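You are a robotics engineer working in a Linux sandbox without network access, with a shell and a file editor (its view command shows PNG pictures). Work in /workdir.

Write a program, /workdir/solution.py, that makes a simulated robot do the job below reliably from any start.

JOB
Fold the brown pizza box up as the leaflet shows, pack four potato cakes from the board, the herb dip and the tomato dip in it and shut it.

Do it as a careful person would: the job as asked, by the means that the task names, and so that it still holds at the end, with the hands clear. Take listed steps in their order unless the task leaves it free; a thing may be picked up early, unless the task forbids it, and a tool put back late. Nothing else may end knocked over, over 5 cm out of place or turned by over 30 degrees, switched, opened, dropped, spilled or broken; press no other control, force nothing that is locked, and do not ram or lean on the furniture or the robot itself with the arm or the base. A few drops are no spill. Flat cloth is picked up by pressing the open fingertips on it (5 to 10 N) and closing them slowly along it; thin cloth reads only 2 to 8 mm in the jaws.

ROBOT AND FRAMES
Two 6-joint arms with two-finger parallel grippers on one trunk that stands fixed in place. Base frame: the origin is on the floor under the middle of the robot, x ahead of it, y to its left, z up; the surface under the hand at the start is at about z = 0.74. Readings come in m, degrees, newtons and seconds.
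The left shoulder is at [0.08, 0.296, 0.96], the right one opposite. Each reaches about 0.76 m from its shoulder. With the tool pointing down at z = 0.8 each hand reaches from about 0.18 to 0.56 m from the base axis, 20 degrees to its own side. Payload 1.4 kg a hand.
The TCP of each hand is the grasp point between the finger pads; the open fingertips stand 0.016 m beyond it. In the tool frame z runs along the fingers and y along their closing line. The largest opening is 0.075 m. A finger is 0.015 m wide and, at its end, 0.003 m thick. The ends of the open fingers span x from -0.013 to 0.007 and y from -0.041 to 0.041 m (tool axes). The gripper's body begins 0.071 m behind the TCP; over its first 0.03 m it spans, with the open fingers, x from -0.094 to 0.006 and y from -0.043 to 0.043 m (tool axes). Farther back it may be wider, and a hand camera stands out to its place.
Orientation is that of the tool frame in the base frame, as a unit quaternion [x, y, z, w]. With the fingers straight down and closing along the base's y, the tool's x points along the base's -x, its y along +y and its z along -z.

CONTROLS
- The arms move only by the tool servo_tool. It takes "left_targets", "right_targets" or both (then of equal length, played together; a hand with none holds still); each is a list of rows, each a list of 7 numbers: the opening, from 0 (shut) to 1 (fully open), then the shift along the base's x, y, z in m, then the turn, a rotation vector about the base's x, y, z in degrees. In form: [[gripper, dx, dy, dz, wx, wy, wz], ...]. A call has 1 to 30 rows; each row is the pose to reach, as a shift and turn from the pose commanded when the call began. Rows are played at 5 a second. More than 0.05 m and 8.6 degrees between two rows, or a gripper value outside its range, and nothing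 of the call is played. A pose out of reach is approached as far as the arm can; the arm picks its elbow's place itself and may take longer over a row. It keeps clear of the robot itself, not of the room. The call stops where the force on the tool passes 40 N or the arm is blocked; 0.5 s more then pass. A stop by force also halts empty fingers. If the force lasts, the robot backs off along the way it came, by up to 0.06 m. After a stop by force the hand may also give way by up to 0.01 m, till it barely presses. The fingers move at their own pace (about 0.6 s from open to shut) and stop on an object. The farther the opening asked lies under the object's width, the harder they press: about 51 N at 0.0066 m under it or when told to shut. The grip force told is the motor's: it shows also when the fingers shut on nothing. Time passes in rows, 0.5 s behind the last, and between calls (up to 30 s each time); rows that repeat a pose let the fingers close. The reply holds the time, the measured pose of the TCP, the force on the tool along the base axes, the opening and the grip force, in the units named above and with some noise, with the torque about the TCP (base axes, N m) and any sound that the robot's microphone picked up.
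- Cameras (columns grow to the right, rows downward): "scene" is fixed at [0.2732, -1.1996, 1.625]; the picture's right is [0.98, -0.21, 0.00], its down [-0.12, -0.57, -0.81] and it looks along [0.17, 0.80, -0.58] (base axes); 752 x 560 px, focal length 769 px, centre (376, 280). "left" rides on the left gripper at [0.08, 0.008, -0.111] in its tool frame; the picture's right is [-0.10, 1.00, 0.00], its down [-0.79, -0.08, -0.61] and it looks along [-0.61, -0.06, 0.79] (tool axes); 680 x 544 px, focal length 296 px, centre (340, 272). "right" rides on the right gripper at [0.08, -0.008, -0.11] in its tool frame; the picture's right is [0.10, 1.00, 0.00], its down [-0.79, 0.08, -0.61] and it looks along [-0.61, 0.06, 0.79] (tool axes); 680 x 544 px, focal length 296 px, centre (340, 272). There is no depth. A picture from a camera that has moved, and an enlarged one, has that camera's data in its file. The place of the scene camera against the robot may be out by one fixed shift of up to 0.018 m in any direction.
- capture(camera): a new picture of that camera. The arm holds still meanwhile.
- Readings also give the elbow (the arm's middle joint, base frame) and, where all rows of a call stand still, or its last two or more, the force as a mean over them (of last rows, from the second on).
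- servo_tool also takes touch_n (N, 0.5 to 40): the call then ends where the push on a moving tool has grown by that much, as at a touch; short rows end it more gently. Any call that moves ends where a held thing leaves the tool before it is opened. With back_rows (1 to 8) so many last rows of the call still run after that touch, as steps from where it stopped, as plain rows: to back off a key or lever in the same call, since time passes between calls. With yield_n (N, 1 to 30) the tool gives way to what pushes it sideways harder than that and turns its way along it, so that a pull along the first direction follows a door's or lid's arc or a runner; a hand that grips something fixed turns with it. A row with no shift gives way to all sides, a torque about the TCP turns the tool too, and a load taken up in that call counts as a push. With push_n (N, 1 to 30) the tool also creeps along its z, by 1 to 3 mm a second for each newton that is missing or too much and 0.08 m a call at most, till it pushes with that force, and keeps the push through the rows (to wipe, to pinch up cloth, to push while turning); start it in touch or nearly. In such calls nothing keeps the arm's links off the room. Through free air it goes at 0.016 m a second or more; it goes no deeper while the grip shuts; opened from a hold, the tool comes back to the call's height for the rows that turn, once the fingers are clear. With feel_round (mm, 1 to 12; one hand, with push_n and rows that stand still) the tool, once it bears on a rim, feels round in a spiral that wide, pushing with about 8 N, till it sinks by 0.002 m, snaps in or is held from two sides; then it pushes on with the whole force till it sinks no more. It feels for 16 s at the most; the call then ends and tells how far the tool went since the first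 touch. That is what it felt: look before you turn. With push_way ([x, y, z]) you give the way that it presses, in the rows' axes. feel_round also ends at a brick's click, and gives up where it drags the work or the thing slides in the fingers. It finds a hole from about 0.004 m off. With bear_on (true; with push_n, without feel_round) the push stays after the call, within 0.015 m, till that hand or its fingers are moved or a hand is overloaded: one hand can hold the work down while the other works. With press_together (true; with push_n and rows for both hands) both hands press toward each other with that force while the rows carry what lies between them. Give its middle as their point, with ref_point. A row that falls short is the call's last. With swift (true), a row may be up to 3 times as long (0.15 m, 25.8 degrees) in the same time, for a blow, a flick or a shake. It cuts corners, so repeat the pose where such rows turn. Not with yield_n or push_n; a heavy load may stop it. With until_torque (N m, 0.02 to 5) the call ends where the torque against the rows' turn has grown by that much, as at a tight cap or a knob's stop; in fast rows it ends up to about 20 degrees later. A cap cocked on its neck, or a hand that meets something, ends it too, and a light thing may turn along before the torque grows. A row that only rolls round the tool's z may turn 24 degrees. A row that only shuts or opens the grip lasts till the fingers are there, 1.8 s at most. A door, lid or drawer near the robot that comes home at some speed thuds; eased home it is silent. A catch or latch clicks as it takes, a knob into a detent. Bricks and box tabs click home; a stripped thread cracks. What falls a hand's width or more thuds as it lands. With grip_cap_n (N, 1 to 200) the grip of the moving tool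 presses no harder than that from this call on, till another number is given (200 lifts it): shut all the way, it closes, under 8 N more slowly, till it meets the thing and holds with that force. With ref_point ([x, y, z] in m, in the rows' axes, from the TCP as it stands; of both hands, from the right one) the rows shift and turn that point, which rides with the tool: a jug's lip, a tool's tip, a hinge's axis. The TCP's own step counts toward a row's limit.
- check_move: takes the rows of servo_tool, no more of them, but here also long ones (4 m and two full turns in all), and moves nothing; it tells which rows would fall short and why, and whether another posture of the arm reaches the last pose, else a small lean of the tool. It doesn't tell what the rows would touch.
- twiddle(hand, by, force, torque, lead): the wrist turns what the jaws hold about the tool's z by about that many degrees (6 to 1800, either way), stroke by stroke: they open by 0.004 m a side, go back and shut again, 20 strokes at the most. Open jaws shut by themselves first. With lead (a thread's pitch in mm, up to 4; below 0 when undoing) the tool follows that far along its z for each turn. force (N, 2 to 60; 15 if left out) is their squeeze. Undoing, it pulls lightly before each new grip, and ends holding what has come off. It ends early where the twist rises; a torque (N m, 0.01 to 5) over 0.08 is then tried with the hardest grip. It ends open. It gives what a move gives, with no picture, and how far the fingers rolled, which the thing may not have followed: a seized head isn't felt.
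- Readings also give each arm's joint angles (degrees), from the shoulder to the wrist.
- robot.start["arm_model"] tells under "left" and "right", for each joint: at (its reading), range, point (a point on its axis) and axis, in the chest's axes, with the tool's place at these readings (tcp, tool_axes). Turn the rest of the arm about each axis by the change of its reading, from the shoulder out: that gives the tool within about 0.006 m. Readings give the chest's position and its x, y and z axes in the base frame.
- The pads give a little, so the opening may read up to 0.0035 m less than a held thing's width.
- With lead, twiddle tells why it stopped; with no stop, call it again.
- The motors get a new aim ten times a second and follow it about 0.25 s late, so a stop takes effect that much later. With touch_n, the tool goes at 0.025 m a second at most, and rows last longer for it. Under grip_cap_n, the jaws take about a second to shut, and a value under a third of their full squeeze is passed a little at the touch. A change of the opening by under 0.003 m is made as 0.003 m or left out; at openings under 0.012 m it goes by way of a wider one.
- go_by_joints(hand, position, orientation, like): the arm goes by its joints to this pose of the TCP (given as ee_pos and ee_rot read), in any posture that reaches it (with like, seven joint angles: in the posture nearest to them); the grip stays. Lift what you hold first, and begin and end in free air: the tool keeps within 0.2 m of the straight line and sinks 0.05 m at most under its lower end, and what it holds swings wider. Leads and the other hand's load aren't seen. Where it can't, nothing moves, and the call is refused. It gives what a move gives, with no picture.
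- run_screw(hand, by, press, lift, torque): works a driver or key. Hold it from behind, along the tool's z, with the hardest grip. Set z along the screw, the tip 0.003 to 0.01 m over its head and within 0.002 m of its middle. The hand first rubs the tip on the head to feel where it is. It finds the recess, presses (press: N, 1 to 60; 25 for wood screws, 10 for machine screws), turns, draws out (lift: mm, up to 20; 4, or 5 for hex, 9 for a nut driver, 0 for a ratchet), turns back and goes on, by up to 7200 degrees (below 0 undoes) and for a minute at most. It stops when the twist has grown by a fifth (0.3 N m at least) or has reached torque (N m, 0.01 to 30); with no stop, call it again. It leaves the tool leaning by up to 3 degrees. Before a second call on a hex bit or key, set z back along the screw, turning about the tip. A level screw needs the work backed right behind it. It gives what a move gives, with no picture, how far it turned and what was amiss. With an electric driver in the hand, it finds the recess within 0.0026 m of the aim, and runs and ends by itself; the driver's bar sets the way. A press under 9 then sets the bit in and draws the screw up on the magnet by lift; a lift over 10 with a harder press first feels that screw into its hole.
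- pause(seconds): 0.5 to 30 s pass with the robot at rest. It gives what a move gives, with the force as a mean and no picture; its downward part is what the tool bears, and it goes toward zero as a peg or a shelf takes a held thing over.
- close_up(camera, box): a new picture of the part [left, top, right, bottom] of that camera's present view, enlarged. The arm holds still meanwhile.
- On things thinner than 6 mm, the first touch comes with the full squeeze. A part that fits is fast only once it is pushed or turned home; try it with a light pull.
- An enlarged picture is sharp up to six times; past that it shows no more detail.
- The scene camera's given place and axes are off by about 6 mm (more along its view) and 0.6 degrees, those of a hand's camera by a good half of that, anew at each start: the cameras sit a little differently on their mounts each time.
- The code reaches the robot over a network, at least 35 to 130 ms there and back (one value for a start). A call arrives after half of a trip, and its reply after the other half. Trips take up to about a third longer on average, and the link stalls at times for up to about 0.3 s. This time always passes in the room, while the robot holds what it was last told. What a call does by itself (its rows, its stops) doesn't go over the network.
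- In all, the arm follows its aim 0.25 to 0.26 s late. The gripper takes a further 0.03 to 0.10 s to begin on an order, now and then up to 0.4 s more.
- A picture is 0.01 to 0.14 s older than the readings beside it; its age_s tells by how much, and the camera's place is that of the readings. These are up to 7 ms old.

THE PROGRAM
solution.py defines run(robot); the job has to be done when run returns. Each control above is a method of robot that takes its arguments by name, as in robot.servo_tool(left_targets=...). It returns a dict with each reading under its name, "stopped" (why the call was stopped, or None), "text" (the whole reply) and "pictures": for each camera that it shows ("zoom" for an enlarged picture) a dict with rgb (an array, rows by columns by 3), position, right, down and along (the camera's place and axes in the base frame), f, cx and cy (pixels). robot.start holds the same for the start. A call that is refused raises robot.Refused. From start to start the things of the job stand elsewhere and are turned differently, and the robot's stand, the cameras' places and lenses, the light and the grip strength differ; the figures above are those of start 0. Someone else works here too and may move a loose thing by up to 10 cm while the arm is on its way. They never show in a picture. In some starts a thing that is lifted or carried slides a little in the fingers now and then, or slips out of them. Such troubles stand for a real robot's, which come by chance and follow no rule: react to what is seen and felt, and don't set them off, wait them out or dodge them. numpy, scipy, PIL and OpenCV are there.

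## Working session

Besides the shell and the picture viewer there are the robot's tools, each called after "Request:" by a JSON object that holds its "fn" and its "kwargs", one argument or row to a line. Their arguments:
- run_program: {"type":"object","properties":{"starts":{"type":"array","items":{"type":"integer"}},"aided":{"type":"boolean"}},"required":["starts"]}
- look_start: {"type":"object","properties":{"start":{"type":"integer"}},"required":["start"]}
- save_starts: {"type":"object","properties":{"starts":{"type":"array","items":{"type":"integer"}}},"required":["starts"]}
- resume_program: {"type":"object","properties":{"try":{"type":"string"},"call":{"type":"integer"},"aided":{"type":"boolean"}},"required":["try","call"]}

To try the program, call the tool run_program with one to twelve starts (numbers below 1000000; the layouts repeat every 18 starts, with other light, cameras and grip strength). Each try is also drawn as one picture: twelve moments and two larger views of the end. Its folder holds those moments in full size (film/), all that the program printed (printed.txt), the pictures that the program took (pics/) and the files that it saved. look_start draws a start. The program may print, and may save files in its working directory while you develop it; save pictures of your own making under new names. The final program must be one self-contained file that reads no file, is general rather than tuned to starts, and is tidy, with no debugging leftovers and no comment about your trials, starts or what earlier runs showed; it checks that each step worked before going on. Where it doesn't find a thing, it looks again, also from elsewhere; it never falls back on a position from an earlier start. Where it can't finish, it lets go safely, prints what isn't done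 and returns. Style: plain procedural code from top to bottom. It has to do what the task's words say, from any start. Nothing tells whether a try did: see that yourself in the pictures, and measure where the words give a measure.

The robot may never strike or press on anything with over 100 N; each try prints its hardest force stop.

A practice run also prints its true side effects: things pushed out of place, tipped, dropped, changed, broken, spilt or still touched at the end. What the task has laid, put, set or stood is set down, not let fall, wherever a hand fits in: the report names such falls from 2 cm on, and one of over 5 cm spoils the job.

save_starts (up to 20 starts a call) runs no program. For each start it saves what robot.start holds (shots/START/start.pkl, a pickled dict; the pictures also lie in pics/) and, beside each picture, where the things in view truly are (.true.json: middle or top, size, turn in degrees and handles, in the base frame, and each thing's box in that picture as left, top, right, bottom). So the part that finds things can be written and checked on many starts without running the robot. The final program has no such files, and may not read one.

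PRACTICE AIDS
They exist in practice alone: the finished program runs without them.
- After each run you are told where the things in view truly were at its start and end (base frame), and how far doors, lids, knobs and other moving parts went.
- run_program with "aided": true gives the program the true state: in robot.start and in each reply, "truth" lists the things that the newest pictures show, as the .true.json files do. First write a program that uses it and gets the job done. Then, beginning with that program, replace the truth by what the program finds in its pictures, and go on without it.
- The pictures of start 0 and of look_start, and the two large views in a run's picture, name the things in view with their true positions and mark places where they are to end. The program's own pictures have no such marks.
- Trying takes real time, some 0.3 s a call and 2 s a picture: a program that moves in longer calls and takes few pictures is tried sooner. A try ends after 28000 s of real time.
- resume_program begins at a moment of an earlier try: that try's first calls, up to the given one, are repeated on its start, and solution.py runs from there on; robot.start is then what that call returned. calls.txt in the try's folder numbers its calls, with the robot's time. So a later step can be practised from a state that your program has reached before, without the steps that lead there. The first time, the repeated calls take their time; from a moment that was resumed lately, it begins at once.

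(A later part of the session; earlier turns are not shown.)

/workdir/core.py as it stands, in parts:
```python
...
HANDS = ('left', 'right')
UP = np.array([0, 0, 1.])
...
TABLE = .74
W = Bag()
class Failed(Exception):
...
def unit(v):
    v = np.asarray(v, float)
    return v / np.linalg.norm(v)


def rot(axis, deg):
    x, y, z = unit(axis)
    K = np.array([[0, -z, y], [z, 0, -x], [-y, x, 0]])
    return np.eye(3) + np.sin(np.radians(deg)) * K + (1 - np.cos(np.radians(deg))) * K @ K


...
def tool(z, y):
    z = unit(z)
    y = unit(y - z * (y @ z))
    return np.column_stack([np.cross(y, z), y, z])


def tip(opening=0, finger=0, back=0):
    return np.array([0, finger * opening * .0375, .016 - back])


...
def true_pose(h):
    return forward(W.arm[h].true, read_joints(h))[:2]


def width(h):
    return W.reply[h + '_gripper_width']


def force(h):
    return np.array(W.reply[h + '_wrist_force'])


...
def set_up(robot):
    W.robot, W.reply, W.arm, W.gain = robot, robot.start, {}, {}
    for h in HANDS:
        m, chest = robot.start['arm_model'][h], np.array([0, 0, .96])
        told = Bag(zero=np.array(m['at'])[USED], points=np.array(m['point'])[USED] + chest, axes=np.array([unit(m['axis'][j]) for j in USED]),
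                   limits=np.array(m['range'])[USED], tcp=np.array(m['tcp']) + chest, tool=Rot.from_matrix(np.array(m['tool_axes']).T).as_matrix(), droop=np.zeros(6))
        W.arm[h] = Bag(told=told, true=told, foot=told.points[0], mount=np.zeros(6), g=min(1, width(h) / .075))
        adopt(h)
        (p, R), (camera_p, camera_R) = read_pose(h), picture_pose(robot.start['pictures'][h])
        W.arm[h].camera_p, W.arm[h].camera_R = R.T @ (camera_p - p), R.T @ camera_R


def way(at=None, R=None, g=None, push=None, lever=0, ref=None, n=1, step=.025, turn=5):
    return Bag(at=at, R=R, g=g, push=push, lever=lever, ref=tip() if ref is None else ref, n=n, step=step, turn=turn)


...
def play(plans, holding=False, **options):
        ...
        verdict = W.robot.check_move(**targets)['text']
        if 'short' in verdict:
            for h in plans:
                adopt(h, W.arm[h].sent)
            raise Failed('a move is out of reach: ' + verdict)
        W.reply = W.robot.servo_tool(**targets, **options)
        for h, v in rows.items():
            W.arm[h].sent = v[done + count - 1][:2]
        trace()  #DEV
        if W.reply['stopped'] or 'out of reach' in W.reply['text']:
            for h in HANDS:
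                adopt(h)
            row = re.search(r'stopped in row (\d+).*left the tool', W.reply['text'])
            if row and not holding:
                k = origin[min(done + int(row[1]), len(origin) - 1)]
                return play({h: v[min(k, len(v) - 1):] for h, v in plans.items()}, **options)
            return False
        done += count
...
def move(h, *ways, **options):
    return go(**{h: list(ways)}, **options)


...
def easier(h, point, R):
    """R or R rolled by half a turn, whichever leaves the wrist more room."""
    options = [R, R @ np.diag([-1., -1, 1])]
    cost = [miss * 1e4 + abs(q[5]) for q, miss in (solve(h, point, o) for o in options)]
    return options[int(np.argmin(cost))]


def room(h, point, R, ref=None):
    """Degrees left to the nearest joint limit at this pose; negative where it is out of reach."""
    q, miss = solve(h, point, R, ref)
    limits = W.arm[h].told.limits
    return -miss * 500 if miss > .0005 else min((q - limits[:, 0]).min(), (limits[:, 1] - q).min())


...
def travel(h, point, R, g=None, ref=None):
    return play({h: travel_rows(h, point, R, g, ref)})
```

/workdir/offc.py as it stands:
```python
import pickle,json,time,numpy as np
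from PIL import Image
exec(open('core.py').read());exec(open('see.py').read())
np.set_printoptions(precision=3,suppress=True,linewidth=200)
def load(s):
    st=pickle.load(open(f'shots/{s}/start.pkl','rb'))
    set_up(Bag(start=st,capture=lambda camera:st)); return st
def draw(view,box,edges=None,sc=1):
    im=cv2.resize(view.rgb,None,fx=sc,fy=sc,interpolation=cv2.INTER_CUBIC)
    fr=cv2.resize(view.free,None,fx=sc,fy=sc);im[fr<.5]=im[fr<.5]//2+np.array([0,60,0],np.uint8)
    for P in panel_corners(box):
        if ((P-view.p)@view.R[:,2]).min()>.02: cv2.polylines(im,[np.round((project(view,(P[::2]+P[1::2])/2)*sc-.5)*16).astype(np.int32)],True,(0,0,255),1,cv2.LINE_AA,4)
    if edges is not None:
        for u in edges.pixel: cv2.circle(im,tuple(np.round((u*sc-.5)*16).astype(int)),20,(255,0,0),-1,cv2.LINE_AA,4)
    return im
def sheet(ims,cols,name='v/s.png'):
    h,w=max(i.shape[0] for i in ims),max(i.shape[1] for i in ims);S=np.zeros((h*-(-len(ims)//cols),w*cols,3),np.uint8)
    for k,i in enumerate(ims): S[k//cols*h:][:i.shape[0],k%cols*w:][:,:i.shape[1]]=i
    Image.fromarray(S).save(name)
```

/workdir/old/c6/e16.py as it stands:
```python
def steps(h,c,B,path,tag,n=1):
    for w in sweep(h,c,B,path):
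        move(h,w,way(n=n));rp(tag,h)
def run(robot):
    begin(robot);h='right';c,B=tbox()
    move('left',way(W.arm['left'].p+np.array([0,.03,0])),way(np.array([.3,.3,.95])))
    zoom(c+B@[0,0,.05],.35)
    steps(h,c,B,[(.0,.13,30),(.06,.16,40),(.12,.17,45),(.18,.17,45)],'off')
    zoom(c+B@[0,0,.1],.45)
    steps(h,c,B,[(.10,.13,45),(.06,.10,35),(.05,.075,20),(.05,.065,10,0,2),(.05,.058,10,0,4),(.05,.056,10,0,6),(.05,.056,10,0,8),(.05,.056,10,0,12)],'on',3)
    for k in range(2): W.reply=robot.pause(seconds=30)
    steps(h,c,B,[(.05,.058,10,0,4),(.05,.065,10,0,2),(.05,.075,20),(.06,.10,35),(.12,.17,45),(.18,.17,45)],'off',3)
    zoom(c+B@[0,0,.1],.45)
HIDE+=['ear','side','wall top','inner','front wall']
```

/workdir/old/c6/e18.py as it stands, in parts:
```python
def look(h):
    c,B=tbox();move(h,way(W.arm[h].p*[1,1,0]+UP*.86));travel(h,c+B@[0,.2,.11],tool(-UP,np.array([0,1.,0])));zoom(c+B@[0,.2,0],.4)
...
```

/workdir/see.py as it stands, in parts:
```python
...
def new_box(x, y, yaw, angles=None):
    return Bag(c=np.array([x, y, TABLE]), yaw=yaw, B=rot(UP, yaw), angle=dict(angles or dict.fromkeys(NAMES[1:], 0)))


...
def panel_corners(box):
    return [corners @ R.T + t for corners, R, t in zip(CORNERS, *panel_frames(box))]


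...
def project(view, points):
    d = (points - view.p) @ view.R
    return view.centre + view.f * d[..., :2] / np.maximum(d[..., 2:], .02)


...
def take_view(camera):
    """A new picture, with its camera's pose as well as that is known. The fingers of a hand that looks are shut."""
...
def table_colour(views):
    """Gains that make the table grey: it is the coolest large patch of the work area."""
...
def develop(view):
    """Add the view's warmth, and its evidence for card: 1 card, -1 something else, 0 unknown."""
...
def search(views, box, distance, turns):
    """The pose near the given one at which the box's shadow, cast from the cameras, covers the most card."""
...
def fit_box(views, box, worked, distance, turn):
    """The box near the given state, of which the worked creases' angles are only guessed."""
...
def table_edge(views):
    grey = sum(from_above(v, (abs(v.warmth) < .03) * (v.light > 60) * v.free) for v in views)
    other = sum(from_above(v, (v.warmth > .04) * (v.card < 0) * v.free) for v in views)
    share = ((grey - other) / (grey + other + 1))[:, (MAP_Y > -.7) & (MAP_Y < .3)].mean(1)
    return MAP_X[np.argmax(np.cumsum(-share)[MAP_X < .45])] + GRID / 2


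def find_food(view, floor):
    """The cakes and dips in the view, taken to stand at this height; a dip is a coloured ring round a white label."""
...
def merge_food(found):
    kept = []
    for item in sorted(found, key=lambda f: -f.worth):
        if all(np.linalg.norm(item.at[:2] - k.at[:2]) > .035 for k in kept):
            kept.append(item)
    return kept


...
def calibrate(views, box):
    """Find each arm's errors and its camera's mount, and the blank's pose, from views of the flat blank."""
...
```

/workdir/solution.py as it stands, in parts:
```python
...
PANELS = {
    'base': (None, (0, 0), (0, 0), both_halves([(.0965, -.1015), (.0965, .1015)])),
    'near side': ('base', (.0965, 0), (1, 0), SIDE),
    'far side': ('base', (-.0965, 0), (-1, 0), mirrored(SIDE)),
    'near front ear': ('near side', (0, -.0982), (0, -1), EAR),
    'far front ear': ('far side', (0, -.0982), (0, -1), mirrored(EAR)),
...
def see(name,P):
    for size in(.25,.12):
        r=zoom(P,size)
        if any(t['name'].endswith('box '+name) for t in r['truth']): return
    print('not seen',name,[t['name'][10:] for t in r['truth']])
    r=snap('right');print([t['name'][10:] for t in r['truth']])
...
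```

```bash
cd /workdir; cat > t12.py <<'E'
exec(open('offc.py').read());load(0)
def ear_room(c,B,side,end,goal=166,slant=0):
    hinge=c+B@[side*.0965,end*.0985,.036]
    def pose(turn,roll):
        Q=rot(UP*side*end,turn);return hinge+Q@B@[0,end*.043,0],Q@tool(-UP,roll*B[:,0])
    return max(min(room('right',*pose(a,r)) for a in(0,60,goal)) for r in(1,-1))
for side,xs in((1,(.385,.44)),(-1,(.37,.39))):
  for x in xs:
    for y in(-.22,-.26,-.3):
        print(side,x,y,[(yaw,*[round(ear_room(np.array([x,y,.74]),rot(UP,yaw),side,e)) for e in(-1,1)]) for yaw in(165,172,180,188,195)])
E
python -W ignore t12.py
```

```text
1 0.385 -0.22 [(165, 3, 25), (172, 12, 30), (180, 21, 37), (188, 31, 39), (195, 39, 37)]
1 0.385 -0.26 [(165, 11, 29), (172, 20, 35), (180, 30, 37), (188, 37, 38), (195, 37, 29)]
1 0.385 -0.3 [(165, 20, 34), (172, 28, 36), (180, 37, 37), (188, 36, 28), (195, 34, 20)]
1 0.44 -0.22 [(165, 7, 30), (172, 15, 39), (180, 25, 48), (188, 35, 44), (195, 43, 36)]
1 0.44 -0.26 [(165, 14, 39), (172, 22, 47), (180, 32, 47), (188, 42, 37), (195, 48, 28)]
1 0.44 -0.3 [(165, 21, 45), (172, 29, 48), (180, 39, 39), (188, 48, 29), (195, 45, 21)]
-1 0.37 -0.22 [(165, -11, 33), (172, -2, 32), (180, 4, 26), (188, 10, 20), (195, 15, 14)]
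-1 0.37 -0.26 [(165, -2, 31), (172, 4, 26), (180, 9, 20), (188, 15, 14), (195, 20, 9)]
-1 0.37 -0.3 [(165, 4, 26), (172, 9, 20), (180, 15, 15), (188, 20, 9), (195, 26, 4)]
-1 0.39 -0.22 [(165, -10, 33), (172, -1, 32), (180, 5, 26), (188, 11, 20), (195, 16, 14)]
-1 0.39 -0.26 [(165, -1, 32), (172, 4, 26), (180, 10, 20), (188, 16, 14), (195, 21, 9)]
-1 0.39 -0.3 [(165, 4, 26), (172, 9, 21), (180, 15, 15), (188, 21, 9), (195, 26, 4)]
```

```bash
cd /workdir; cat > look.py <<'E'


# ---------------------------------------------------------------- looking round

DOWN = tool(-UP, np.array([0, 1., 0]))
PARKED = {'left': np.array([.3, .36, .94]), 'right': np.array([.24, -.55, .94])}
# Fingertip x, y, z, then the bearing that the fingers lean towards, their lean and the hand's roll.
SURVEY = {
    'left': [(.42, .15, .86, -90, 20, 0), (.34, -.05, .86, -45, 40, -45), (.3, -.12, .88, -90, 40, 45), (.38, -.15, .88, 0, 40, -45),
             (.34, -.05, .86, 0, 40, -135), (.42, -.08, .88, -90, 20, -135), (.34, 0, .87, -135, 40, -90), (.36, .1, .88, 0, 0, -70),
             (.47, .1, .88, -20, 10, 0), (.42, .12, .86, -45, 40, -45)],
    'right': [(.38, -.5, .86, 90, 20, -45), (.38, -.5, .88, 45, 40, 45), (.4, -.4, .86, -45, 30, 90), (.3, -.15, .9, -45, 40, 135), (.4, -.2, .87, 0, 0, 70),
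              (.38, -.35, .86, 180, 20, 0), (.4, -.3, .86, 0, 30, -45), (.32, -.08, .86, 0, 0, -45), (.38, -.2, .87, 90, 35, -90)]}


def posture(bearing, tilt, roll):
    return rot(np.cross(rot(UP, bearing)[:, 0], UP), tilt) @ rot(UP, roll) @ DOWN


def heading(v):
    return np.degrees(np.arctan2(v[1], v[0]))


def wrap(angle):
    return (angle + 180) % 360 - 180


def on_box(x, y, z=0):
    return W.box.c + W.box.B @ [x, y, z]


def upright(h, point, roll=0, easy=.44):
    """The hand rolled so far from the arm's own direction, and upright unless it has to lean forward to reach the point."""
    offset = (point - W.arm[h].foot)[:2]
    return posture(heading(offset), np.clip((np.linalg.norm(offset) - easy) / .0035, 0, 45), heading(offset) + roll)


def rise(h, height):
    """Lift the hand till both fingertips are this far above the table."""
    a = W.arm[h]
    lowest = min((a.p + a.R @ tip(a.g, finger))[2] for finger in (-1, 1))
    if lowest < TABLE + height - .005:
        move(h, way(a.p + a.R @ tip() + UP * (TABLE + height - lowest), push=0 * UP))


def park(h):
    if np.linalg.norm(W.arm[h].p - PARKED[h]) > .05:
        rise(h, .1)
        travel(h, PARKED[h], posture(0, 0, -50 if h == 'right' else 0), 0)


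def look_down(h, over, facing, height=.13):
    """A view from about above this point, the camera facing that way."""
    foot = W.arm[h].foot * [1, 1, 0]
    offset = (over + facing * .08 - foot) * [1, 1, 0]
    point = foot + unit(offset) * np.clip(np.linalg.norm(offset), .22, .52) + UP * (TABLE + height)
    rise(h, .08)
    travel(h, point, upright(h, point, np.clip(wrap(heading(facing) - heading(offset)), -108, 108), .42), 0)
    return develop(take_view(h))


def observe(y=0, worked=(), h='right'):
    """Look at the box from two sides, about this far along it, and update its pose and the worked creases' angles."""
    for distance, turn, height in ((.04, 9, .13), (.14, 30, .16), (.14, 30, .13), (.2, 60, .18)):
        way_on = 1 if y > .15 else -1
        stations = [(on_box(0, y - .12 * way_on), W.box.B[:, 1] * way_on), (on_box(.14, y), -W.box.B[:, 0])]
        stations.sort(key=lambda station: station[1] @ W.arm[h].R[:, 0])
        found = fit_box([look_down(h, *station, height) for station in stations], W.box, worked, distance, turn)
        sure = len(found.hits) > max(60, .7 * len(found.tried))
        W.box = new_box(*found.box.c[:2], found.box.yaw, {**W.box.angle, **{name: found.box.angle[name] for name in worked if sure}})
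        seen(found, worked)  #DEV
        if sure:
            return
    raise Failed('the box is not seen in the shape it should have')


def survey():
    """Look at the flat blank from all round: this calibrates the arms and finds the blank, the table's edge and the food."""
    for attempt in range(3):
        views = []
        for h in HANDS:
            park(h)
        before = take_view('scene')
        for h in HANDS:
            for x, y, z, *turn in SURVEY[h]:
                travel(h, np.array([x, y, z]), posture(*turn), 0)
                views.append(take_view(h))
            park(h)
        after = take_view('scene')
        W.gain = {camera: table_colour([v for v in views + [after] if v.camera == camera]) for camera in (*HANDS, 'scene')}
        rough = search([develop(v) for v in views], new_box(.47, -.2, 180), .2, np.arange(-75, 76, 5))
        first, last = (search([develop(v)], rough, .14, np.arange(-30, 31, 2)) for v in (before, after))
        undisturbed = np.linalg.norm(first.c - last.c) < .009 and abs(first.yaw - last.yaw) < 3
        W.box = calibrate(views, rough) if undisturbed else None
        if W.box:
            W.edge = table_edge(views)
            W.food = merge_food([item for v in views for item in find_food(v, TABLE + .008)])
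            return
    raise Failed('the flat box is not found')
E
cat > dev.py <<'E'
np.set_printoptions(precision=3,suppress=True,linewidth=200)
import pickle,os
TR={};HIDE=[];LOUD=[0];GAUGE=[np.eye(3),np.zeros(3)];NV=[0]
def trace():
    r=W.reply;note(r)
    extra=[l for l in r['text'].split('\n') if not any(k in l.split(':')[0] for k in('clock','_ee_','_force','mean force','_torque','_width','_joint angles','_elbow','joints allow','chest','stops so far'))]
    if extra: print(f"{r['clock']:.0f} EXTRA",[e[:160] for e in extra])
def note(r):
    for t in r.get('truth') or []: TR[t['name'].replace('brown pizza box ','')]=t
    W.last_truth=r.get('truth') or []
def sq(a): return ','.join(map(str,a))
def short(n): return ''.join(w[0] for w in n.split())
TN=lambda n:{'flap':'lid flap'}.get(n,n.replace('near','right').replace('far','left'))
def tbox():
    b=TR.get('brown pizza box')
    if not b: return W.box.c,W.box.B
    return GAUGE[0]@[*b['centre'][:2],.74]+GAUGE[1],GAUGE[0]@rot(UP,b['yaw'])
def gauge():
    GAUGE[:]=np.eye(3),np.zeros(3);c,B=tbox();Q=W.box.B@B.T;GAUGE[:]=Q,W.box.c-Q@c
def angles():
    b=TR.get('brown pizza box')
    if not b: return ''
    return (f"TILT{b['tilt']:.0f} " if b['tilt']>1 else '')+' '.join(f"{short(t['name'][16:])}={t['now']:.0f}" for t in sorted(W.last_truth,key=lambda t:t['name']) if abs(t.get('now',0))>2.5 and not any(k in t['name'] for k in HIDE))
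def seen(f,worked):
    c,B=tbox();NV[0]+=1
    print(f"{W.reply['clock']:.0f} see{NV[0]} @{sq((f.box.c[:2]*1000).round().astype(int))},{f.box.yaw:.0f} d{sq(((f.box.c-c)[:2]*1000).round().astype(int))},{heading(B.T@f.box.B[:,0]):.1f} {len(f.hits)}/{len(f.tried)}",*[f"{short(n)}={f.box.angle[n]:.0f}" for n in worked],'|',angles())
    ims=[]
    for v,e in zip(f.views,f.edges):
        im=v.rgb.copy()
        for P in panel_corners(f.box):
            if ((P-v.p)@v.R[:,2]).min()>.02: cv2.polylines(im,[np.round((project(v,(P[::2]+P[1::2])/2)-.5)*16).astype(np.int32)],True,(0,0,255),1,cv2.LINE_AA,4)
        for u in e.pixel: cv2.circle(im,tuple(np.round((u-.5)*16).astype(int)),20,(255,0,0),-1,cv2.LINE_AA,4)
        ims.append(im)
    cv2.imwrite(f'see{NV[0]:02d}.jpg',np.hstack(ims)[...,::-1])
def zoom(P,size):
    if not hasattr(W,'scene0'): W.scene0=W.robot.capture(camera='scene')['pictures']['scene']
    p=W.scene0;d=np.asarray(P)-p['position'];z=d@p['along'];u,v=p['cx']+p['f']*(d@p['right'])/z,p['cy']+p['f']*(d@p['down'])/z
    w=size/2*p['f']/z;hh=w*560/752;u=np.clip(u,w,752-w);v=np.clip(v,hh,560-hh)
    note(W.robot.close_up(camera='scene',box=[int(u-w),int(v-hh),int(u+w),int(v+hh)]))
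def rp(t,h,level=1):
    if level>LOUD[0]: return
    g=width(h)/.075;p,R=true_pose(h);c,B=tbox();f=lambda v:sq((B.T@(p+R@v-c)*1000).round(0).astype(int))
    print(f"{W.reply['clock']:.0f}   {t} {h[0]}",f(tip(g,-1)),f(tip(g,1)),'z',sq((B.T@R[:,2]*100).round(0).astype(int)),f"w{width(h)*1000:.0f} g{W.reply[h+'_finger_force']:.0f}",'F',sq((B.T@force(h)).round(0).astype(int)),angles())
class Spy:
    def __init__(s,r): s.r=r;s.n=0;s.start=r.start;s.Refused=r.Refused
    def __getattr__(s,k):
        def f(**a):
            s.n+=1;r=getattr(s.r,k)(**a)
            if k=='capture': note(r)
            return r
        return f
def plain(o): return {k:plain(v) for k,v in o.items()} if isinstance(o,dict) else o
def mark(name):
    W.robot.pause(seconds=.5)
    pickle.dump(({k:v for k,v in vars(W).items() if k not in('robot','reply','scene0')},GAUGE,TR,NV,W.robot.n),open(f'st_{name}.pkl','wb'))
    print('MARK',name,W.robot.n,round(W.reply['clock']))
def restore(robot,blob):
    import base64,zlib
    d,g,tr,nv,n=pickle.loads(zlib.decompress(base64.b64decode(blob)));vars(W).update(d);GAUGE[:]=g;TR.update(tr);NV[:]=nv
    W.robot=robot;robot.n=n;W.reply=robot.start
E
cat > fold.py <<'E'


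# ---------------------------------------------------------------- moving the box about

def reach_over(h, point, R, opening, ref=None, height=.085):
    a = W.arm[h]
    if np.linalg.norm(a.p - point) > .1 or a.R[:, 1] @ R[:, 1] < .8:
        rise(h, min(.1, point[2] + height - TABLE))
        travel(h, point + UP * height, R, opening / .075, ref)


def nearer_hand(*points):
    return min(HANDS, key=lambda h: max(np.linalg.norm((p - W.arm[h].foot)[:2]) for p in points) + .08 * (h == 'left'))


def drag(spot, shift, press=8):
    """Press the shut fingertips on the card and draw it along."""
    h, spot = nearer_hand(spot, spot + shift), spot + UP * .003
    park(HANDS[h == 'left'])
    R = upright(h, max(spot, spot + shift, key=lambda p: np.linalg.norm(p - W.arm[h].foot)))
    reach_over(h, spot, R, 0)
    move(h, way(spot + UP * .012, R, 0), way(n=1), way(spot, n=2), way(push=-press * UP, n=3));rp('down', h)  #DEV
    move(h, way(spot + shift, push=-press * UP + .4 * press * unit(shift), step=.012), way(n=2));rp('drag', h)  #DEV
    move(h, way(push=0 * UP, n=3), way(spot + shift + UP * .08))
    if h == 'left':
        park(h)
E
cat > mk.sh <<'E'
#!/bin/bash
# mk.sh driver.py [state.pkl]
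cat core.py see.py look.py fold.py front.py lid.py pack.py dev.py "$1" > solution.py
if [ -n "$2" ]; then python -c "
import zlib,base64;print('BLOB=%r'%base64.b64encode(zlib.compress(open('$2','rb').read())).decode())" >> solution.py; fi
cat >> solution.py <<'Y'
_run=run
def run(robot):
    robot=Spy(robot)
    if 'BLOB' in globals(): restore(robot,BLOB)
    try: _run(robot)
    except Failed as e: print('FAILED',e)
Y
E
: > pack.py; : > front.py; : > lid.py
cat > e1.py <<'E'
def run(robot):
    set_up(robot);note(robot.start);survey();gauge();print(W.edge,[(f.kind,f.at[:2]) for f in W.food]);mark('cal')
    LOUD[0]=1
    observe()
    for spot,shift in (((.06,.372),(-.06,0)),((.08,-.2),(.05,0)),((0,.37),(-.06,0)),((.12,.31),(-.06,0)),((.123,-.13),(.03,-.03))):
        a=on_box(*spot);b0=W.box
        drag(a,np.r_[shift,0]);observe();print(spot,shift,'moved',(on_box(*spot)-a)[:2],'turned',W.box.yaw-b0.yaw)
E
./mk.sh e1.py; python -c "import ast;ast.parse(open('solution.py').read())"
```

```text
(no output)
```

Request:
{"fn": "run_program", "kwargs": {
  "starts": [0],
  "aided": true
}}

```text
start 0: the program ran to its end; ended at 123 s after 93 calls; force stops 0; side effects: none; picture: runs/072_start0/film.png
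truly, at the start (base frame, m): brown pizza box middle [0.413, -0.176, 0.741], turned -142.0 degrees; potato cake middle [0.521, 0.133, 0.758], turned -109.0 degrees; brown pizza box inside top [0.414, -0.177, 0.743], turned -142.0 degrees; potato cake middle [0.547, 0.215, 0.758], turned -39.0 degrees; potato cake middle [0.464, 0.244, 0.758], turned 101.0 degrees; potato cake middle [0.439, 0.162, 0.758], turned 31.0 degrees; herb dip middle [0.353, 0.19, 0.761], turned 71.0 degrees; tomato dip middle [0.381, 0.272, 0.761], turned 71.0 degrees; brown pizza box front wall middle [0.335, -0.076, 0.741], turned to -0.0 degrees (shut 90.0, open 0.0); brown pizza box wall top middle [0.317, -0.053, 0.741], turned to -0.0 degrees (shut 90.0, open 0.0); brown pizza box inner wall middle [0.299, -0.031, 0.741], turned to 0.0 degrees (shut 90.0, open 0.0); brown pizza box right front ear middle [0.239, -0.151, 0.741], turned to -0.0 degrees (shut 90.0, open 0.0); board middle [0.45, 0.202, 0.744], turned 71.0 degrees; brown pizza box right side middle [0.317, -0.251, 0.741], turned to 0.0 degrees (shut 90.0, open 0.0); brown pizza box left front ear middle [0.43, 0.0, 0.741], turned to -0.0 degrees (shut 90.0, open 0.0); brown pizza box left side middle [0.509, -0.1, 0.741], turned to 0.0 degrees (shut 90.0, open 0.0)
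truly, at the end (base frame, m): brown pizza box middle [0.394, -0.159, 0.741], turned -147.0 degrees; potato cake middle [0.521, 0.133, 0.758], turned -109.0 degrees; brown pizza box inside top [0.395, -0.161, 0.743], turned -147.0 degrees; potato cake middle [0.547, 0.215, 0.758], turned -39.0 degrees; potato cake middle [0.464, 0.244, 0.758], turned 101.0 degrees; potato cake middle [0.439, 0.162, 0.758], turned 31.0 degrees; herb dip middle [0.353, 0.19, 0.761], turned 71.0 degrees; tomato dip middle [0.381, 0.272, 0.761], turned 71.0 degrees; brown pizza box inner wall middle [0.294, -0.004, 0.742], turned to -0.0 degrees (shut 90.0, open 0.0); brown pizza box right front ear middle [0.223, -0.119, 0.742], turned to 0.0 degrees (shut 90.0, open 0.0); brown pizza box wall top middle [0.309, -0.028, 0.742], turned to -0.0 degrees (shut 90.0, open 0.0); brown pizza box front wall middle [0.325, -0.052, 0.742], turned to 0.0 degrees (shut 90.0, open 0.0); brown pizza box right side middle [0.292, -0.226, 0.742], turned to 0.0 degrees (shut 90.0, open 0.0); brown pizza box left front ear middle [0.427, 0.014, 0.742], turned to 0.0 degrees (shut 90.0, open 0.0); brown pizza box left side middle [0.497, -0.093, 0.742], turned to 0.0 degrees (shut 90.0, open 0.0); board middle [0.45, 0.202, 0.744], turned 71.0 degrees
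truly, parts that move: brown pizza box front wall turns from 90 (shut) to 0 (open) degrees: -0 at the start, -0 to -0 on the way, 0 at the end; brown pizza box wall top turns from 90 (shut) to 0 (open) degrees: -0 at the start, -0 to -0 on the way, -0 at the end; brown pizza box inner wall turns from 90 (shut) to 0 (open) degrees: 0 at the start, 0 to 0 on the way, -0 at the end; brown pizza box right front ear turns from 90 (shut) to 0 (open) degrees: -0 at the start, -0 to -0 on the way, 0 at the end; brown pizza box right side turns from 90 (shut) to 0 (open) degrees: 0 at the start, 0 to 0 on the way, 0 at the end; brown pizza box left front ear turns from 90 (shut) to 0 (open) degrees: -0 at the start, -0 to -0 on the way, 0 at the end; brown pizza box left side turns from 90 (shut) to 0 (open) degrees: 0 at the start, 0 to 0 on the way, 0 at the end; brown pizza box right back ear turns from 90 (shut) to 0 (open) degrees: 0 at the start, 0 to 0 on the way, 0 at the end
cal l [-0.2  0.7  0.3  0.6  0.3  0.4] [ 3. -1.  1.] [ 0.2 -0.8] [ 1.2  0.4 -0.9] 18 2.1
cal r [ 0.3  1.1  0.1 -1.2  0.3 -4.5] [-2.  0.  2.] [ 0.1 -1. ] [ 6.7 -0.9 -6.2] 18 2.1
0.23000000000000015 [('cake', array([0.436, 0.162])), ('herb dip', array([0.348, 0.189])), ('tomato dip', array([0.376, 0.27 ])), ('cake', array([0.459, 0.243])), ('cake', array([0.518, 0.134])), ('cake', array([0.543, 0.215]))]
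MARK cal 68 78
96 see1 @411,-176,219 d1,0,0.1 324/336 | 
107   down r 62,373,4 62,373,4 z -31,53,-79 w0 g37 F 2,-4,12 
109   drag r 70,369,4 70,369,4 z -37,51,-78 w0 g38 F -4,5,7 
118 see2 @392,-159,213 d1,0,-0.2 299/336 | 
(0.06, 0.372) (-0.06, 0) moved [-0.05   0.001] turned -5.256076608706849
FAILED a move is out of reach: right hand would fall short: row 8, 9 (row 8: the arm would meet the robot's body; short by 0.005 m and 0.0 degrees; no clear posture reaches the last pose from here; it does with the tool turned by [-15.0, 0.0, 1.0] degrees about the base axes)
```

```bash
cd /workdir; tail -12 old/c6/e17.py; grep -n "wing" old/c6/e16.py | head; diff <(sed -n '/def lift_stroke/,/def straddle/p' runs/062_start3/solution.py) <(sed -n '/def lift_stroke/,/def straddle/p' old/c6/fold.py) | head -20; tail -16 runs/062_start3/solution.py | head -11; grep -v "^ " runs/062_start3/printed.txt | cut -c1-130 | head -50
```

```text
    w=sweep(h,c,B,[(.38,.18,20),(.39,.05,45),(.37,.02,55),(.32,.025,55)])
    move(h,way(W.arm[h].p*[1,1,0]+UP*.96));travel(h,w[0].at,w[0].R,0);move(h,*w)
    steps(h,c,B,[(.27,.09,55,1),(.17,.09,55,2),(.12,.09,55,3),(.10,.09,55,3),(.2,.1,55,0)],'sw',each=False)
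    move('left',way(push=0*UP,n=3),way(W.arm['left'].p+UP*.09))
    c,B=tbox();R=easier('left',c,hand_turn(B[:,1],1,0,25))
    move('left',way(c+B@[0,-.13,.09],R),way(c+B@[0,-.115,.04]),way(c+B@[0,-.105,.04]))
    print('MARK',W.reply['clock'])
    steps(h,c,B,[(.1,.1,55,2),(.06,.10,50,2,1),(.045,.09,45,2,2),(.035,.08,40,2,3),(.02,.07,35,2,4),(.0,.06,25,1,6)],'shut')
    zoom(c+B@[0,0,.05],.35)
    steps(h,c,B,[(.0,.06,25,0,0),(.0,.08,25),(.05,.14,35)],'off')
    zoom(c+B@[0,0,.05],.35)
HIDE+=['ear','wall top','inner','front wall']
    flap(h,'lid flap',np.array([0,.347,0]),np.array([0,1,0]),.041,48,38,48)
    shift(h,.40,-.085,180);look(h)
    c,B=tbox()
    hold_down('left',c,B,np.array([0,0,0]),10);zoom(c+B@[0,.15,0],.5)
    pull_lid(h,*tbox(),40)
    c,B=tbox()
    w=sweep(h,c,B,[(.42,.16,20),(.42,.05,35),(.38,.02,50),(.32,.025,55)])
    move(h,way(W.arm[h].p*[1,1,0]+UP*.96));travel(h,w[0].at,w[0].R,0);move(h,*w)
    steps(h,c,B,[(.27,.09,55,1),(.17,.09,55,2),(.12,.09,55,3),(.10,.09,55,3),(.2,.1,55,0)],'sw',each=False)
    move('left',way(push=0*UP,n=3),way(W.arm['left'].p+UP*.09))
    zoom(c+B@[0,.1,.05],.5)
sync left [  0.    1.1 -12.7] [0.676 0.469 0.137] 
sync right [ -0.8  -0.3 -13.5] [-0.32   0.806  0.1  ] 
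452 carry r 71,38,82 108,38,81 z -2,-1,-100 w37 g0 F -1,1,-3 @420,-99,742 180 t0 
right lid wing 0
465 close r 83,251,0 132,251,-2 z -3,0,-100 w50 g15 F 6,0,21 @420,-99,742 180 t0 
469 rot r 85,252,2 105,252,20 z 66,-1,-75 w27 g0 F 7,1,12 @421,-98,742 180 t0 rlw=16
right lid wing 16
476 close r 85,249,-1 129,249,-2 z -4,-1,-100 w45 g15 F 8,2,23 @421,-98,742 180 t0 rlw=16
480 rot r 87,249,2 115,249,28 z 68,-1,-73 w38 g8 F 8,2,13 @422,-98,742 180 t0 rlw=62
right lid wing 28
487 close r 84,248,-1 124,249,-2 z -4,-1,-100 w40 g14 F 7,-1,22 @422,-98,742 180 t0 rlw=29
491 rot r 87,247,2 111,248,25 z 68,-2,-73 w33 g9 F 8,0,13 @423,-98,742 180 t0 rlw=78
right lid wing 37
499 close r 85,248,0 106,248,-2 z -6,-1,-100 w21 g2 F 5,-1,18 @423,-98,742 180 t0 rlw=62
503 rot r 88,248,1 92,248,4 z 61,-2,-80 w6 g16 F 10,0,13 @440,-99,742 180 t0 rlw=119
right lid wing 61
520 over r 50,247,1 66,247,6 z 32,-2,-95 w17 g4 F -2,0,12 @445,-98,742 180 t0 rlw=164
525 free r 38,248,75 113,246,77 z 2,-1,-100 w75 g0 F 0,0,-2 @445,-99,742 180 t0 rlw=93
right lid wing 93
543 carry r 70,36,81 108,35,80 z -1,-2,-100 w37 g0 F 0,2,-2 @384,-90,742 180 t0 
left lid wing 0
556 close r -74,250,-2 -132,250,-5 z 6,1,-100 w58 g16 F -5,0,20 @385,-90,742 180 t0 rlw=93
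560 rot r -82,249,0 -97,249,15 z -70,-2,-71 w21 g0 F 1,0,15 @382,-89,742 179 t0 llw=16 rlw=93
left lid wing 16
568 close r -75,251,-2 -132,252,-5 z 5,1,-100 w58 g9 F -8,0,20 @381,-88,742 178 t0 llw=17 rlw=93
572 rot r -91,250,-1 -118,249,27 z -73,-2,-68 w38 g7 F 4,0,20 @372,-85,742 176 t0 llw=63 rlw=93
left lid wing 29
579 close r -79,250,-1 -129,249,-5 z 6,0,-100 w50 g10 F -7,-1,20 @370,-83,742 174 t0 llw=29 rlw=93
584 rot r -90,247,-1 -113,246,23 z -73,-4,-69 w33 g8 F 3,2,19 @366,-80,742 172 t0 llw=84 rlw=93
left lid wing 41
592 close r -73,251,-2 -104,251,-4 z 9,0,-100 w31 g3 F -5,0,21 @365,-78,742 171 t0 llw=66 rlw=93
596 rot r -85,250,-1 -86,250,1 z -70,-2,-71 w3 g14 F 0,-1,16 @363,-76,742 169 t0 llw=134 rlw=92
left lid wing 71
614 over r -42,249,0 -64,248,4 z -19,-1,-98 w22 g0 F 0,1,15 @361,-81,742 170 t0 llw=169 rlw=92
619 free r -57,248,73 -131,247,80 z -8,1,-100 w75 g0 F 0,1,-3 @361,-81,742 170 t0 llw=96 rlw=92
left lid wing 96
lid flap 0
FAILED a move is out of reach: right hand would fall short: row 10, 11, 12, 13, 14, 15, 16, 17, 18 (row 10: the arm would meet the
```

```bash
cd /workdir; python - <<'E'
s=open('look.py').read()
s=s.replace("np.clip((np.linalg.norm(offset) - easy) / .0035, 0, 45)","np.clip((np.linalg.norm(offset) - easy) / .0035, 0, 38)")
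open('look.py','w').write(s)
s=open('core.py').read()
s=s.replace("        trace()  #DEV\n","        W.clicks += 'click' in W.reply['text']\n        trace()  #DEV\n").replace("W.robot, W.reply, W.arm, W.gain = robot, robot.start, {}, {}","W.robot, W.reply, W.arm, W.clicks = robot, robot.start, {}, 0")
open('core.py','w').write(s)
s=open('dev.py').read()
s=s.replace("W.robot=robot;robot.n=n;","W.clicks=0;W.robot=robot;robot.n=n;")
open('dev.py','w').write(s)
E
cat > fold.py <<'E'


# ---------------------------------------------------------------- moving the box about

def reach_over(h, point, R, opening, ref=None, height=.085):
    a = W.arm[h]
    if np.linalg.norm(a.p - point) > .1 or a.R[:, 1] @ R[:, 1] < .8:
        rise(h, min(.1, point[2] + height - TABLE))
        travel(h, point + UP * height, R, opening / .075, ref)


def radius(h, point):
    return np.linalg.norm((point - W.arm[h].foot)[:2])


def drag(start, end, press=8):
    """Press the shut fingertips on the card and draw it along."""
    h = min(HANDS, key=lambda h: max(radius(h, start), radius(h, end)) + .08 * (h == 'left'))
    park(HANDS[h == 'left'])
    R = upright(h, max(start, end, key=lambda p: radius(h, p)))
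    reach_over(h, start, R, 0)
    move(h, way(start + UP * .015, R, 0), way(n=1), way(start + UP * .003, n=2), way(push=-press * UP, n=3))
    move(h, way(end + UP * .003, push=-press * UP + .4 * press * unit(end - start), step=.012), way(n=2))
    move(h, way(push=0 * UP, n=3), way(end + UP * .08))
    if h == 'left':
        park(h)


def swing(goal):
    """Turn the flat blank by drawing one of its ends; it pivots about a point beyond its middle."""
    box, turn = W.box, wrap(goal.yaw - W.box.yaw)
    by_lid = turn * (goal.c[0] - box.c[0] - .03) > 0
    pivot, handles = (-.03, [(.115, .3), (.06, .372), (0, .372)]) if by_lid else (.21, [(.075, -.19), (0, -.19), (-.075, -.19)])
    centre = np.array([(on_box(0, pivot) - goal.B[:, 1] * pivot)[0], goal.c[1], TABLE])
    paths = [(on_box(*spot), centre + goal.B @ [*spot, 0]) for spot in handles]
    drag(*next((p for p in paths if min(p[0][0], p[1][0]) > max(W.edge + .015, .28)), paths[-1]))


def carry(goal):
    """Take the box by its near side and slide it to the goal."""
    h, grip = 'right', np.array([.0965 + .03 / np.tan(np.radians(W.box.angle['near side'])), .02, .03])
    start, end = on_box(*grip), goal.c + goal.B @ grip
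    R = easier(h, start, tool(-UP, W.box.B[:, 0]))
    reach_over(h, start, R, .05, height=.06)
    move(h, way(start + UP * .04, R, .6), way(start), way(n=1), way(g=0, n=6), grip_cap_n=35)
    move(h, way(start + UP * .004), way(end + UP * .004, goal.B @ W.box.B.T @ R, step=.015, turn=4), way(end, n=2))
    move(h, way(g=.5, n=3), way(end + UP * .05))


def place_box(x, y, along=0, slack=.015):
    goal = new_box(x, y, 181)
    for attempt in range(9):
        square = abs(wrap(goal.yaw - W.box.yaw)) < 4
        if square and np.linalg.norm(goal.c - W.box.c) < slack:
            return
        if W.box.angle['near side'] > 70:
            carry(goal)
        elif square:
            drag(on_box(0, .06), on_box(0, .06) + goal.c - W.box.c)
        else:
            swing(goal)
        W.box = new_box(*goal.c[:2], goal.yaw, W.box.angle) if square or W.box.angle['near side'] > 70 else W.box
        observe(along, far=not square)
    raise Failed('the box cannot be brought to its working place')


# ---------------------------------------------------------------- creasing flaps

# Where along its crease a flap is worked, its length, and the hand's tilt for lifting it and for folding it over.
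FLAPS = {'inner wall': (0, .0502, 48, 0), 'near side': (.04, .0511, 42, 33), 'far side': (.04, .0511, 55, 38),
         'near wing': (.25, .04, 42, 33), 'far wing': (.25, .04, 48, 38), 'flap': (0, .041, 48, 38)}


def hand_turn(out, roll, slant, tilt):
    """The hand astride a crease: closing across it, slanted along it, tilted about it with the fingers pointing out."""
    return rot(np.cross(out, UP), tilt) @ tool(-UP, roll * out) @ rot([0, 1, 0], -slant)


def best_roll(h, point, out, tilts):
    return max((1, -1), key=lambda roll: min(room(h, point, hand_turn(out, roll, 0, tilt)) for tilt in tilts))


def stance(name):
    """How the right hand stands to a flap, tilting no farther than the arm allows."""
    _, pivot, out, _ = PANELS[name]
    along, length, tilt, steep = FLAPS[name]
    crease, out = on_box(pivot[0], pivot[1] + along), W.box.B @ [*out, 0]
    roll = best_roll('right', crease, out, (0, 25))
    if name == 'flap':
        crease = crease + hand_turn(out, roll, 0, 0)[:, 0] * .04
    most = lambda wish, inside: next((t for t in range(wish, 20, -3) if room('right', crease - out * inside, hand_turn(out, roll, 0, t)) > 2), 20)
    return Bag(crease=crease, out=out, roll=roll, length=length, angle=max(0, W.box.angle[name]), tilt=most(tilt, .012), steep=most(steep, .05),
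               radial=unit((crease - W.arm['right'].foot) * [1, 1, 0]) @ out)


def lift_stroke(s, tilt, inside=.012, press=20):
    """One fingertip holds the card down inside the crease; the other catches the flap's edge, and the hand rocks back."""
    h, height = 'right', s.length * np.sin(np.radians(s.angle))

    def pose(tilt, w=None, **k):
        b = np.radians(max(tilt, 0))
        t = b + np.arcsin(min(1, (height + inside * np.sin(b)) / s.length))
        w = w or inside * np.cos(b) + s.length * np.cos(t - b)
        return way(s.crease + s.out * (shift - inside) + UP * .003, hand_turn(s.out, s.roll, 0, tilt), ref=tip(w / .075, -s.roll), **k)

    shift = .002 * s.radial
    opening = min(.075, inside + s.length * np.cos(np.radians(s.angle)) + .012)
    start = pose(-2.5, opening)
    reach_over(h, start.at, start.R, opening, start.ref)
    move(h, way(start.at + UP * .01, start.R, opening / .075, ref=start.ref), way(n=2), pose(-2.5, opening, n=2), pose(-2.5, opening, push=-press * UP, n=4),
         pose(-2.5, g=0, push=-press * UP - 3 * s.out, n=2), way(n=4), grip_cap_n=12)
    rp('close', h)  #DEV
    move(h, *[pose(b, push=-np.interp(b, (24, 42), (press, 13)) * UP - np.interp(b, (24, 42), (3, 1)) * s.out) for b in np.arange(0, tilt + 1, 3)], way(n=1))
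    rp('rot', h)  #DEV
    p, R = true_pose(h)
    shift = (p + R @ tip(width(h) / .075, -s.roll) - s.crease) @ s.out + inside - .002
    end = pose(-2.5, opening)
    move(h, pose(tilt, opening, g=opening / .075, push=-4 * UP, n=4), way(end.at + UP * .012, push=0 * UP, ref=end.ref, n=2), way(end.at + UP * .02, end.R, ref=end.ref))


def straddle(s, inside, angle):
    """Tilt and opening of a hand whose inner fingertip stands inside the crease while its outer finger holds the flap at this angle."""
    t = np.radians(angle)
    if angle < 90 + s.steep:
        b = np.radians(np.interp(angle, (55, 80 + s.steep), (3, s.steep)))
        return np.degrees(b), min(.075, (inside + s.length * np.cos(t)) * np.cos(b) + (s.length * np.sin(t) - .003) * np.sin(b) + .0015 * np.sin(t - b))
    b = np.radians(s.steep)
    r = np.interp(angle, (90 + s.steep, 170), (inside * np.sin(b) + .003 * np.cos(b), min(s.length - .009, inside - .01)))
    across, up = inside + r * np.cos(t) + .0015 * np.sin(t), r * np.sin(t) - .0015 * np.cos(t) - .003
    return np.degrees(np.arctan2(up, across)), np.hypot(across, up)


def fold_over(s, inside, goal, press=15):
    """With one fingertip pressed on the card inside the crease, draw the raised flap over to the goal and let it spring back."""
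    def pose(tilt, w, lift=0, drawn=0, **k):
        point = s.crease + s.out * (shift - inside - drawn) + UP * (.003 + .003 * np.sin(np.radians(tilt)) + lift)
        return way(point, hand_turn(s.out, s.roll, 0, tilt), w / .075, ref=tip(w / .075, -s.roll), **k)

    h, shift = 'right', .005 * s.radial
    start = pose(3, .075, .06)
    reach_over(h, start.at, start.R, .075, start.ref, .03)
    move(h, start, way(n=4), grip_cap_n=30)
    for attempt in range(3):
        move(h, pose(3, .075, .008), way(n=2), pose(3, .075, n=2), pose(3, .075, push=-press * UP, n=4), way(n=1))
        p, R = true_pose(h)
        landed = (s.crease - p - R @ tip(1, -s.roll)) @ s.out
        if abs(landed - inside) < .003 or attempt == 2:
            break
        move(h, pose(3, .075, push=0 * UP, n=3), pose(3, .075, .01))
        shift += landed - inside
    drawn = lambda a: np.interp(a, (90, 150), (0, .006))
    move(h, *[pose(*straddle(s, landed, a), drawn=drawn(a), push=-press * UP - np.interp(a, (s.angle, 110, 145, 170), (1.5, 4, 4, 2)) * s.out)
              for a in np.arange(goal, s.angle, -5)[::-1]], way(n=12))
    rp('over', h)  #DEV
    move(h, *[pose(*straddle(s, landed, a), drawn=drawn(goal), push=-np.interp(a, (90, goal), (8, press)) * UP) for a in np.arange(goal - 10, 85, -10)],
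         pose(5, .075, drawn=drawn(goal), push=-5 * UP, n=2), pose(3, .075, .005, drawn(goal), push=0 * UP, n=2), pose(3, .075, .07, drawn(goal)))


def raise_flap(name, x, y, goal, least):
    """Work a flap, with the box at (x, y), till it stays at the goal angle by itself."""
    is_side, along, folds = 'side' in name, {'inner wall': -.19, 'flap': .37}.get(name, .25 * ('wing' in name)), 0
    for attempt in range(14):
        if W.box.angle[name] >= goal or folds >= 3 and W.box.angle[name] >= least:
            return
        place_box(x, y, along, .02 if attempt else .015)
        s = stance(name)
        if s.angle < (40 if is_side else 55):
            lift_stroke(s, 15 if name == 'flap' and s.angle > 35 else s.tilt)
            W.box.angle[name] += 15
        else:
            inside = min(.057 if is_side else .052, .066 - s.length * np.cos(np.radians(s.angle)))
            fold_over(s, inside, (158 if is_side else 168) if inside > .037 else 137)
            W.box.angle[name], folds = goal, folds + 1
        observe(along, [name])
    if W.box.angle[name] < least:
        raise Failed(f'the {name} does not stay up')


def bend_ear(name, goal=166):
    """Pinch the ear from above, swing it far in about its crease and bring it back to square."""
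    h, side, end = 'right', (1 if 'near' in name else -1), (1 if 'back' in name else -1)
    B, begin, hinge = W.box.B, np.clip(W.box.angle[name], 0, 90), on_box(side * .0965, end * .0985, .036)
    leaning = B[:, 0] * side * .043 * np.cos(np.radians(W.box.angle[PANELS[name][0]]))

    def pose(turn, roll, shift=0, **k):
        Q = rot(UP * side * end, turn)
        return way(hinge + Q @ B @ [0, end * .043, 0] + shift, Q @ tool(-UP, roll * B[:, 0]), turn=8, **k)

    roll = max((1, -1), key=lambda r: min(room(h, pose(a, r).at, pose(a, r).R) for a in (begin, goal / 2, goal)))
    start = pose(begin, roll, leaning)
    reach_over(h, start.at, start.R, .035, start.ref, .05)
    move(h, way(start.at + UP * .04, start.R, .45), start, way(n=2), way(g=.1, n=2), pose(begin, roll, g=0, n=3), way(n=2), grip_cap_n=35)
    lever = lambda a: on_box(side * .0965, 0) - pose(a, roll).at
    move(h, *[pose(a, roll, push=-3.5 * UP, lever=lever(a)) for a in [*np.arange(goal, begin, -7.5)[::-1], *[goal] * 6]])
    rp('bent', h)  #DEV
    move(h, *[pose(a, roll, push=0 * UP) for a in np.linspace(goal, 90, 11)[1:]], way(g=.3, n=3), way(pose(90, roll).at + UP * .05))


def fold_ear(name, x, y):
    for attempt in range(3):
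        place_box(x, y)
        bend_ear(name)
        W.box.angle[name] = 86
        observe(.03 if 'back' in name else -.03, [name, PANELS[name][0]])
        if W.box.angle[name] > 74:
            return
    raise Failed(f'the {name} does not stay in')
E
python - <<'E'
s=open('look.py').read()
s=s.replace("def observe(y=0, worked=(), h='right'):","def observe(y=0, worked=(), h='right', far=False):").replace("for distance, turn, height in ((.04, 9, .13), (.14, 30, .16), (.14, 30, .13), (.2, 60, .18)):","for distance, turn, height in ((.04, 9, .13), (.15, 39, .15), (.15, 39, .13), (.2, 60, .18))[far:]:")
open('look.py','w').write(s)
E
cat > e2.py <<'E'
def run(robot):
    LOUD[0]=1
    y=min(-.28,min(f.at[1] for f in W.food)-.305);near=max(.385,W.edge+.1)
    place_box(near,y);mark('placed')
    raise_flap('inner wall',near,y,22,18)
    raise_flap('near side',near,y,80.5,74);mark('near')
    raise_flap('far side',.385,y,80.5,74);mark('far')
    for name in('far front ear','far back ear'): fold_ear(name,.385,y)
    for name in('near front ear','near back ear'): fold_ear(name,near,y)
    mark('ears')
E
./mk.sh e2.py runs/072_start0/st_cal.pkl; python -c "import ast;ast.parse(open('solution.py').read())"; sed -n 66,70p runs/072_start0/calls.txt
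```

```text
66 78.0 s servo_tool
67 78.0 s capture
68 88.5 s pause
69 88.6 s check_move
70 92.0 s servo_tool
```

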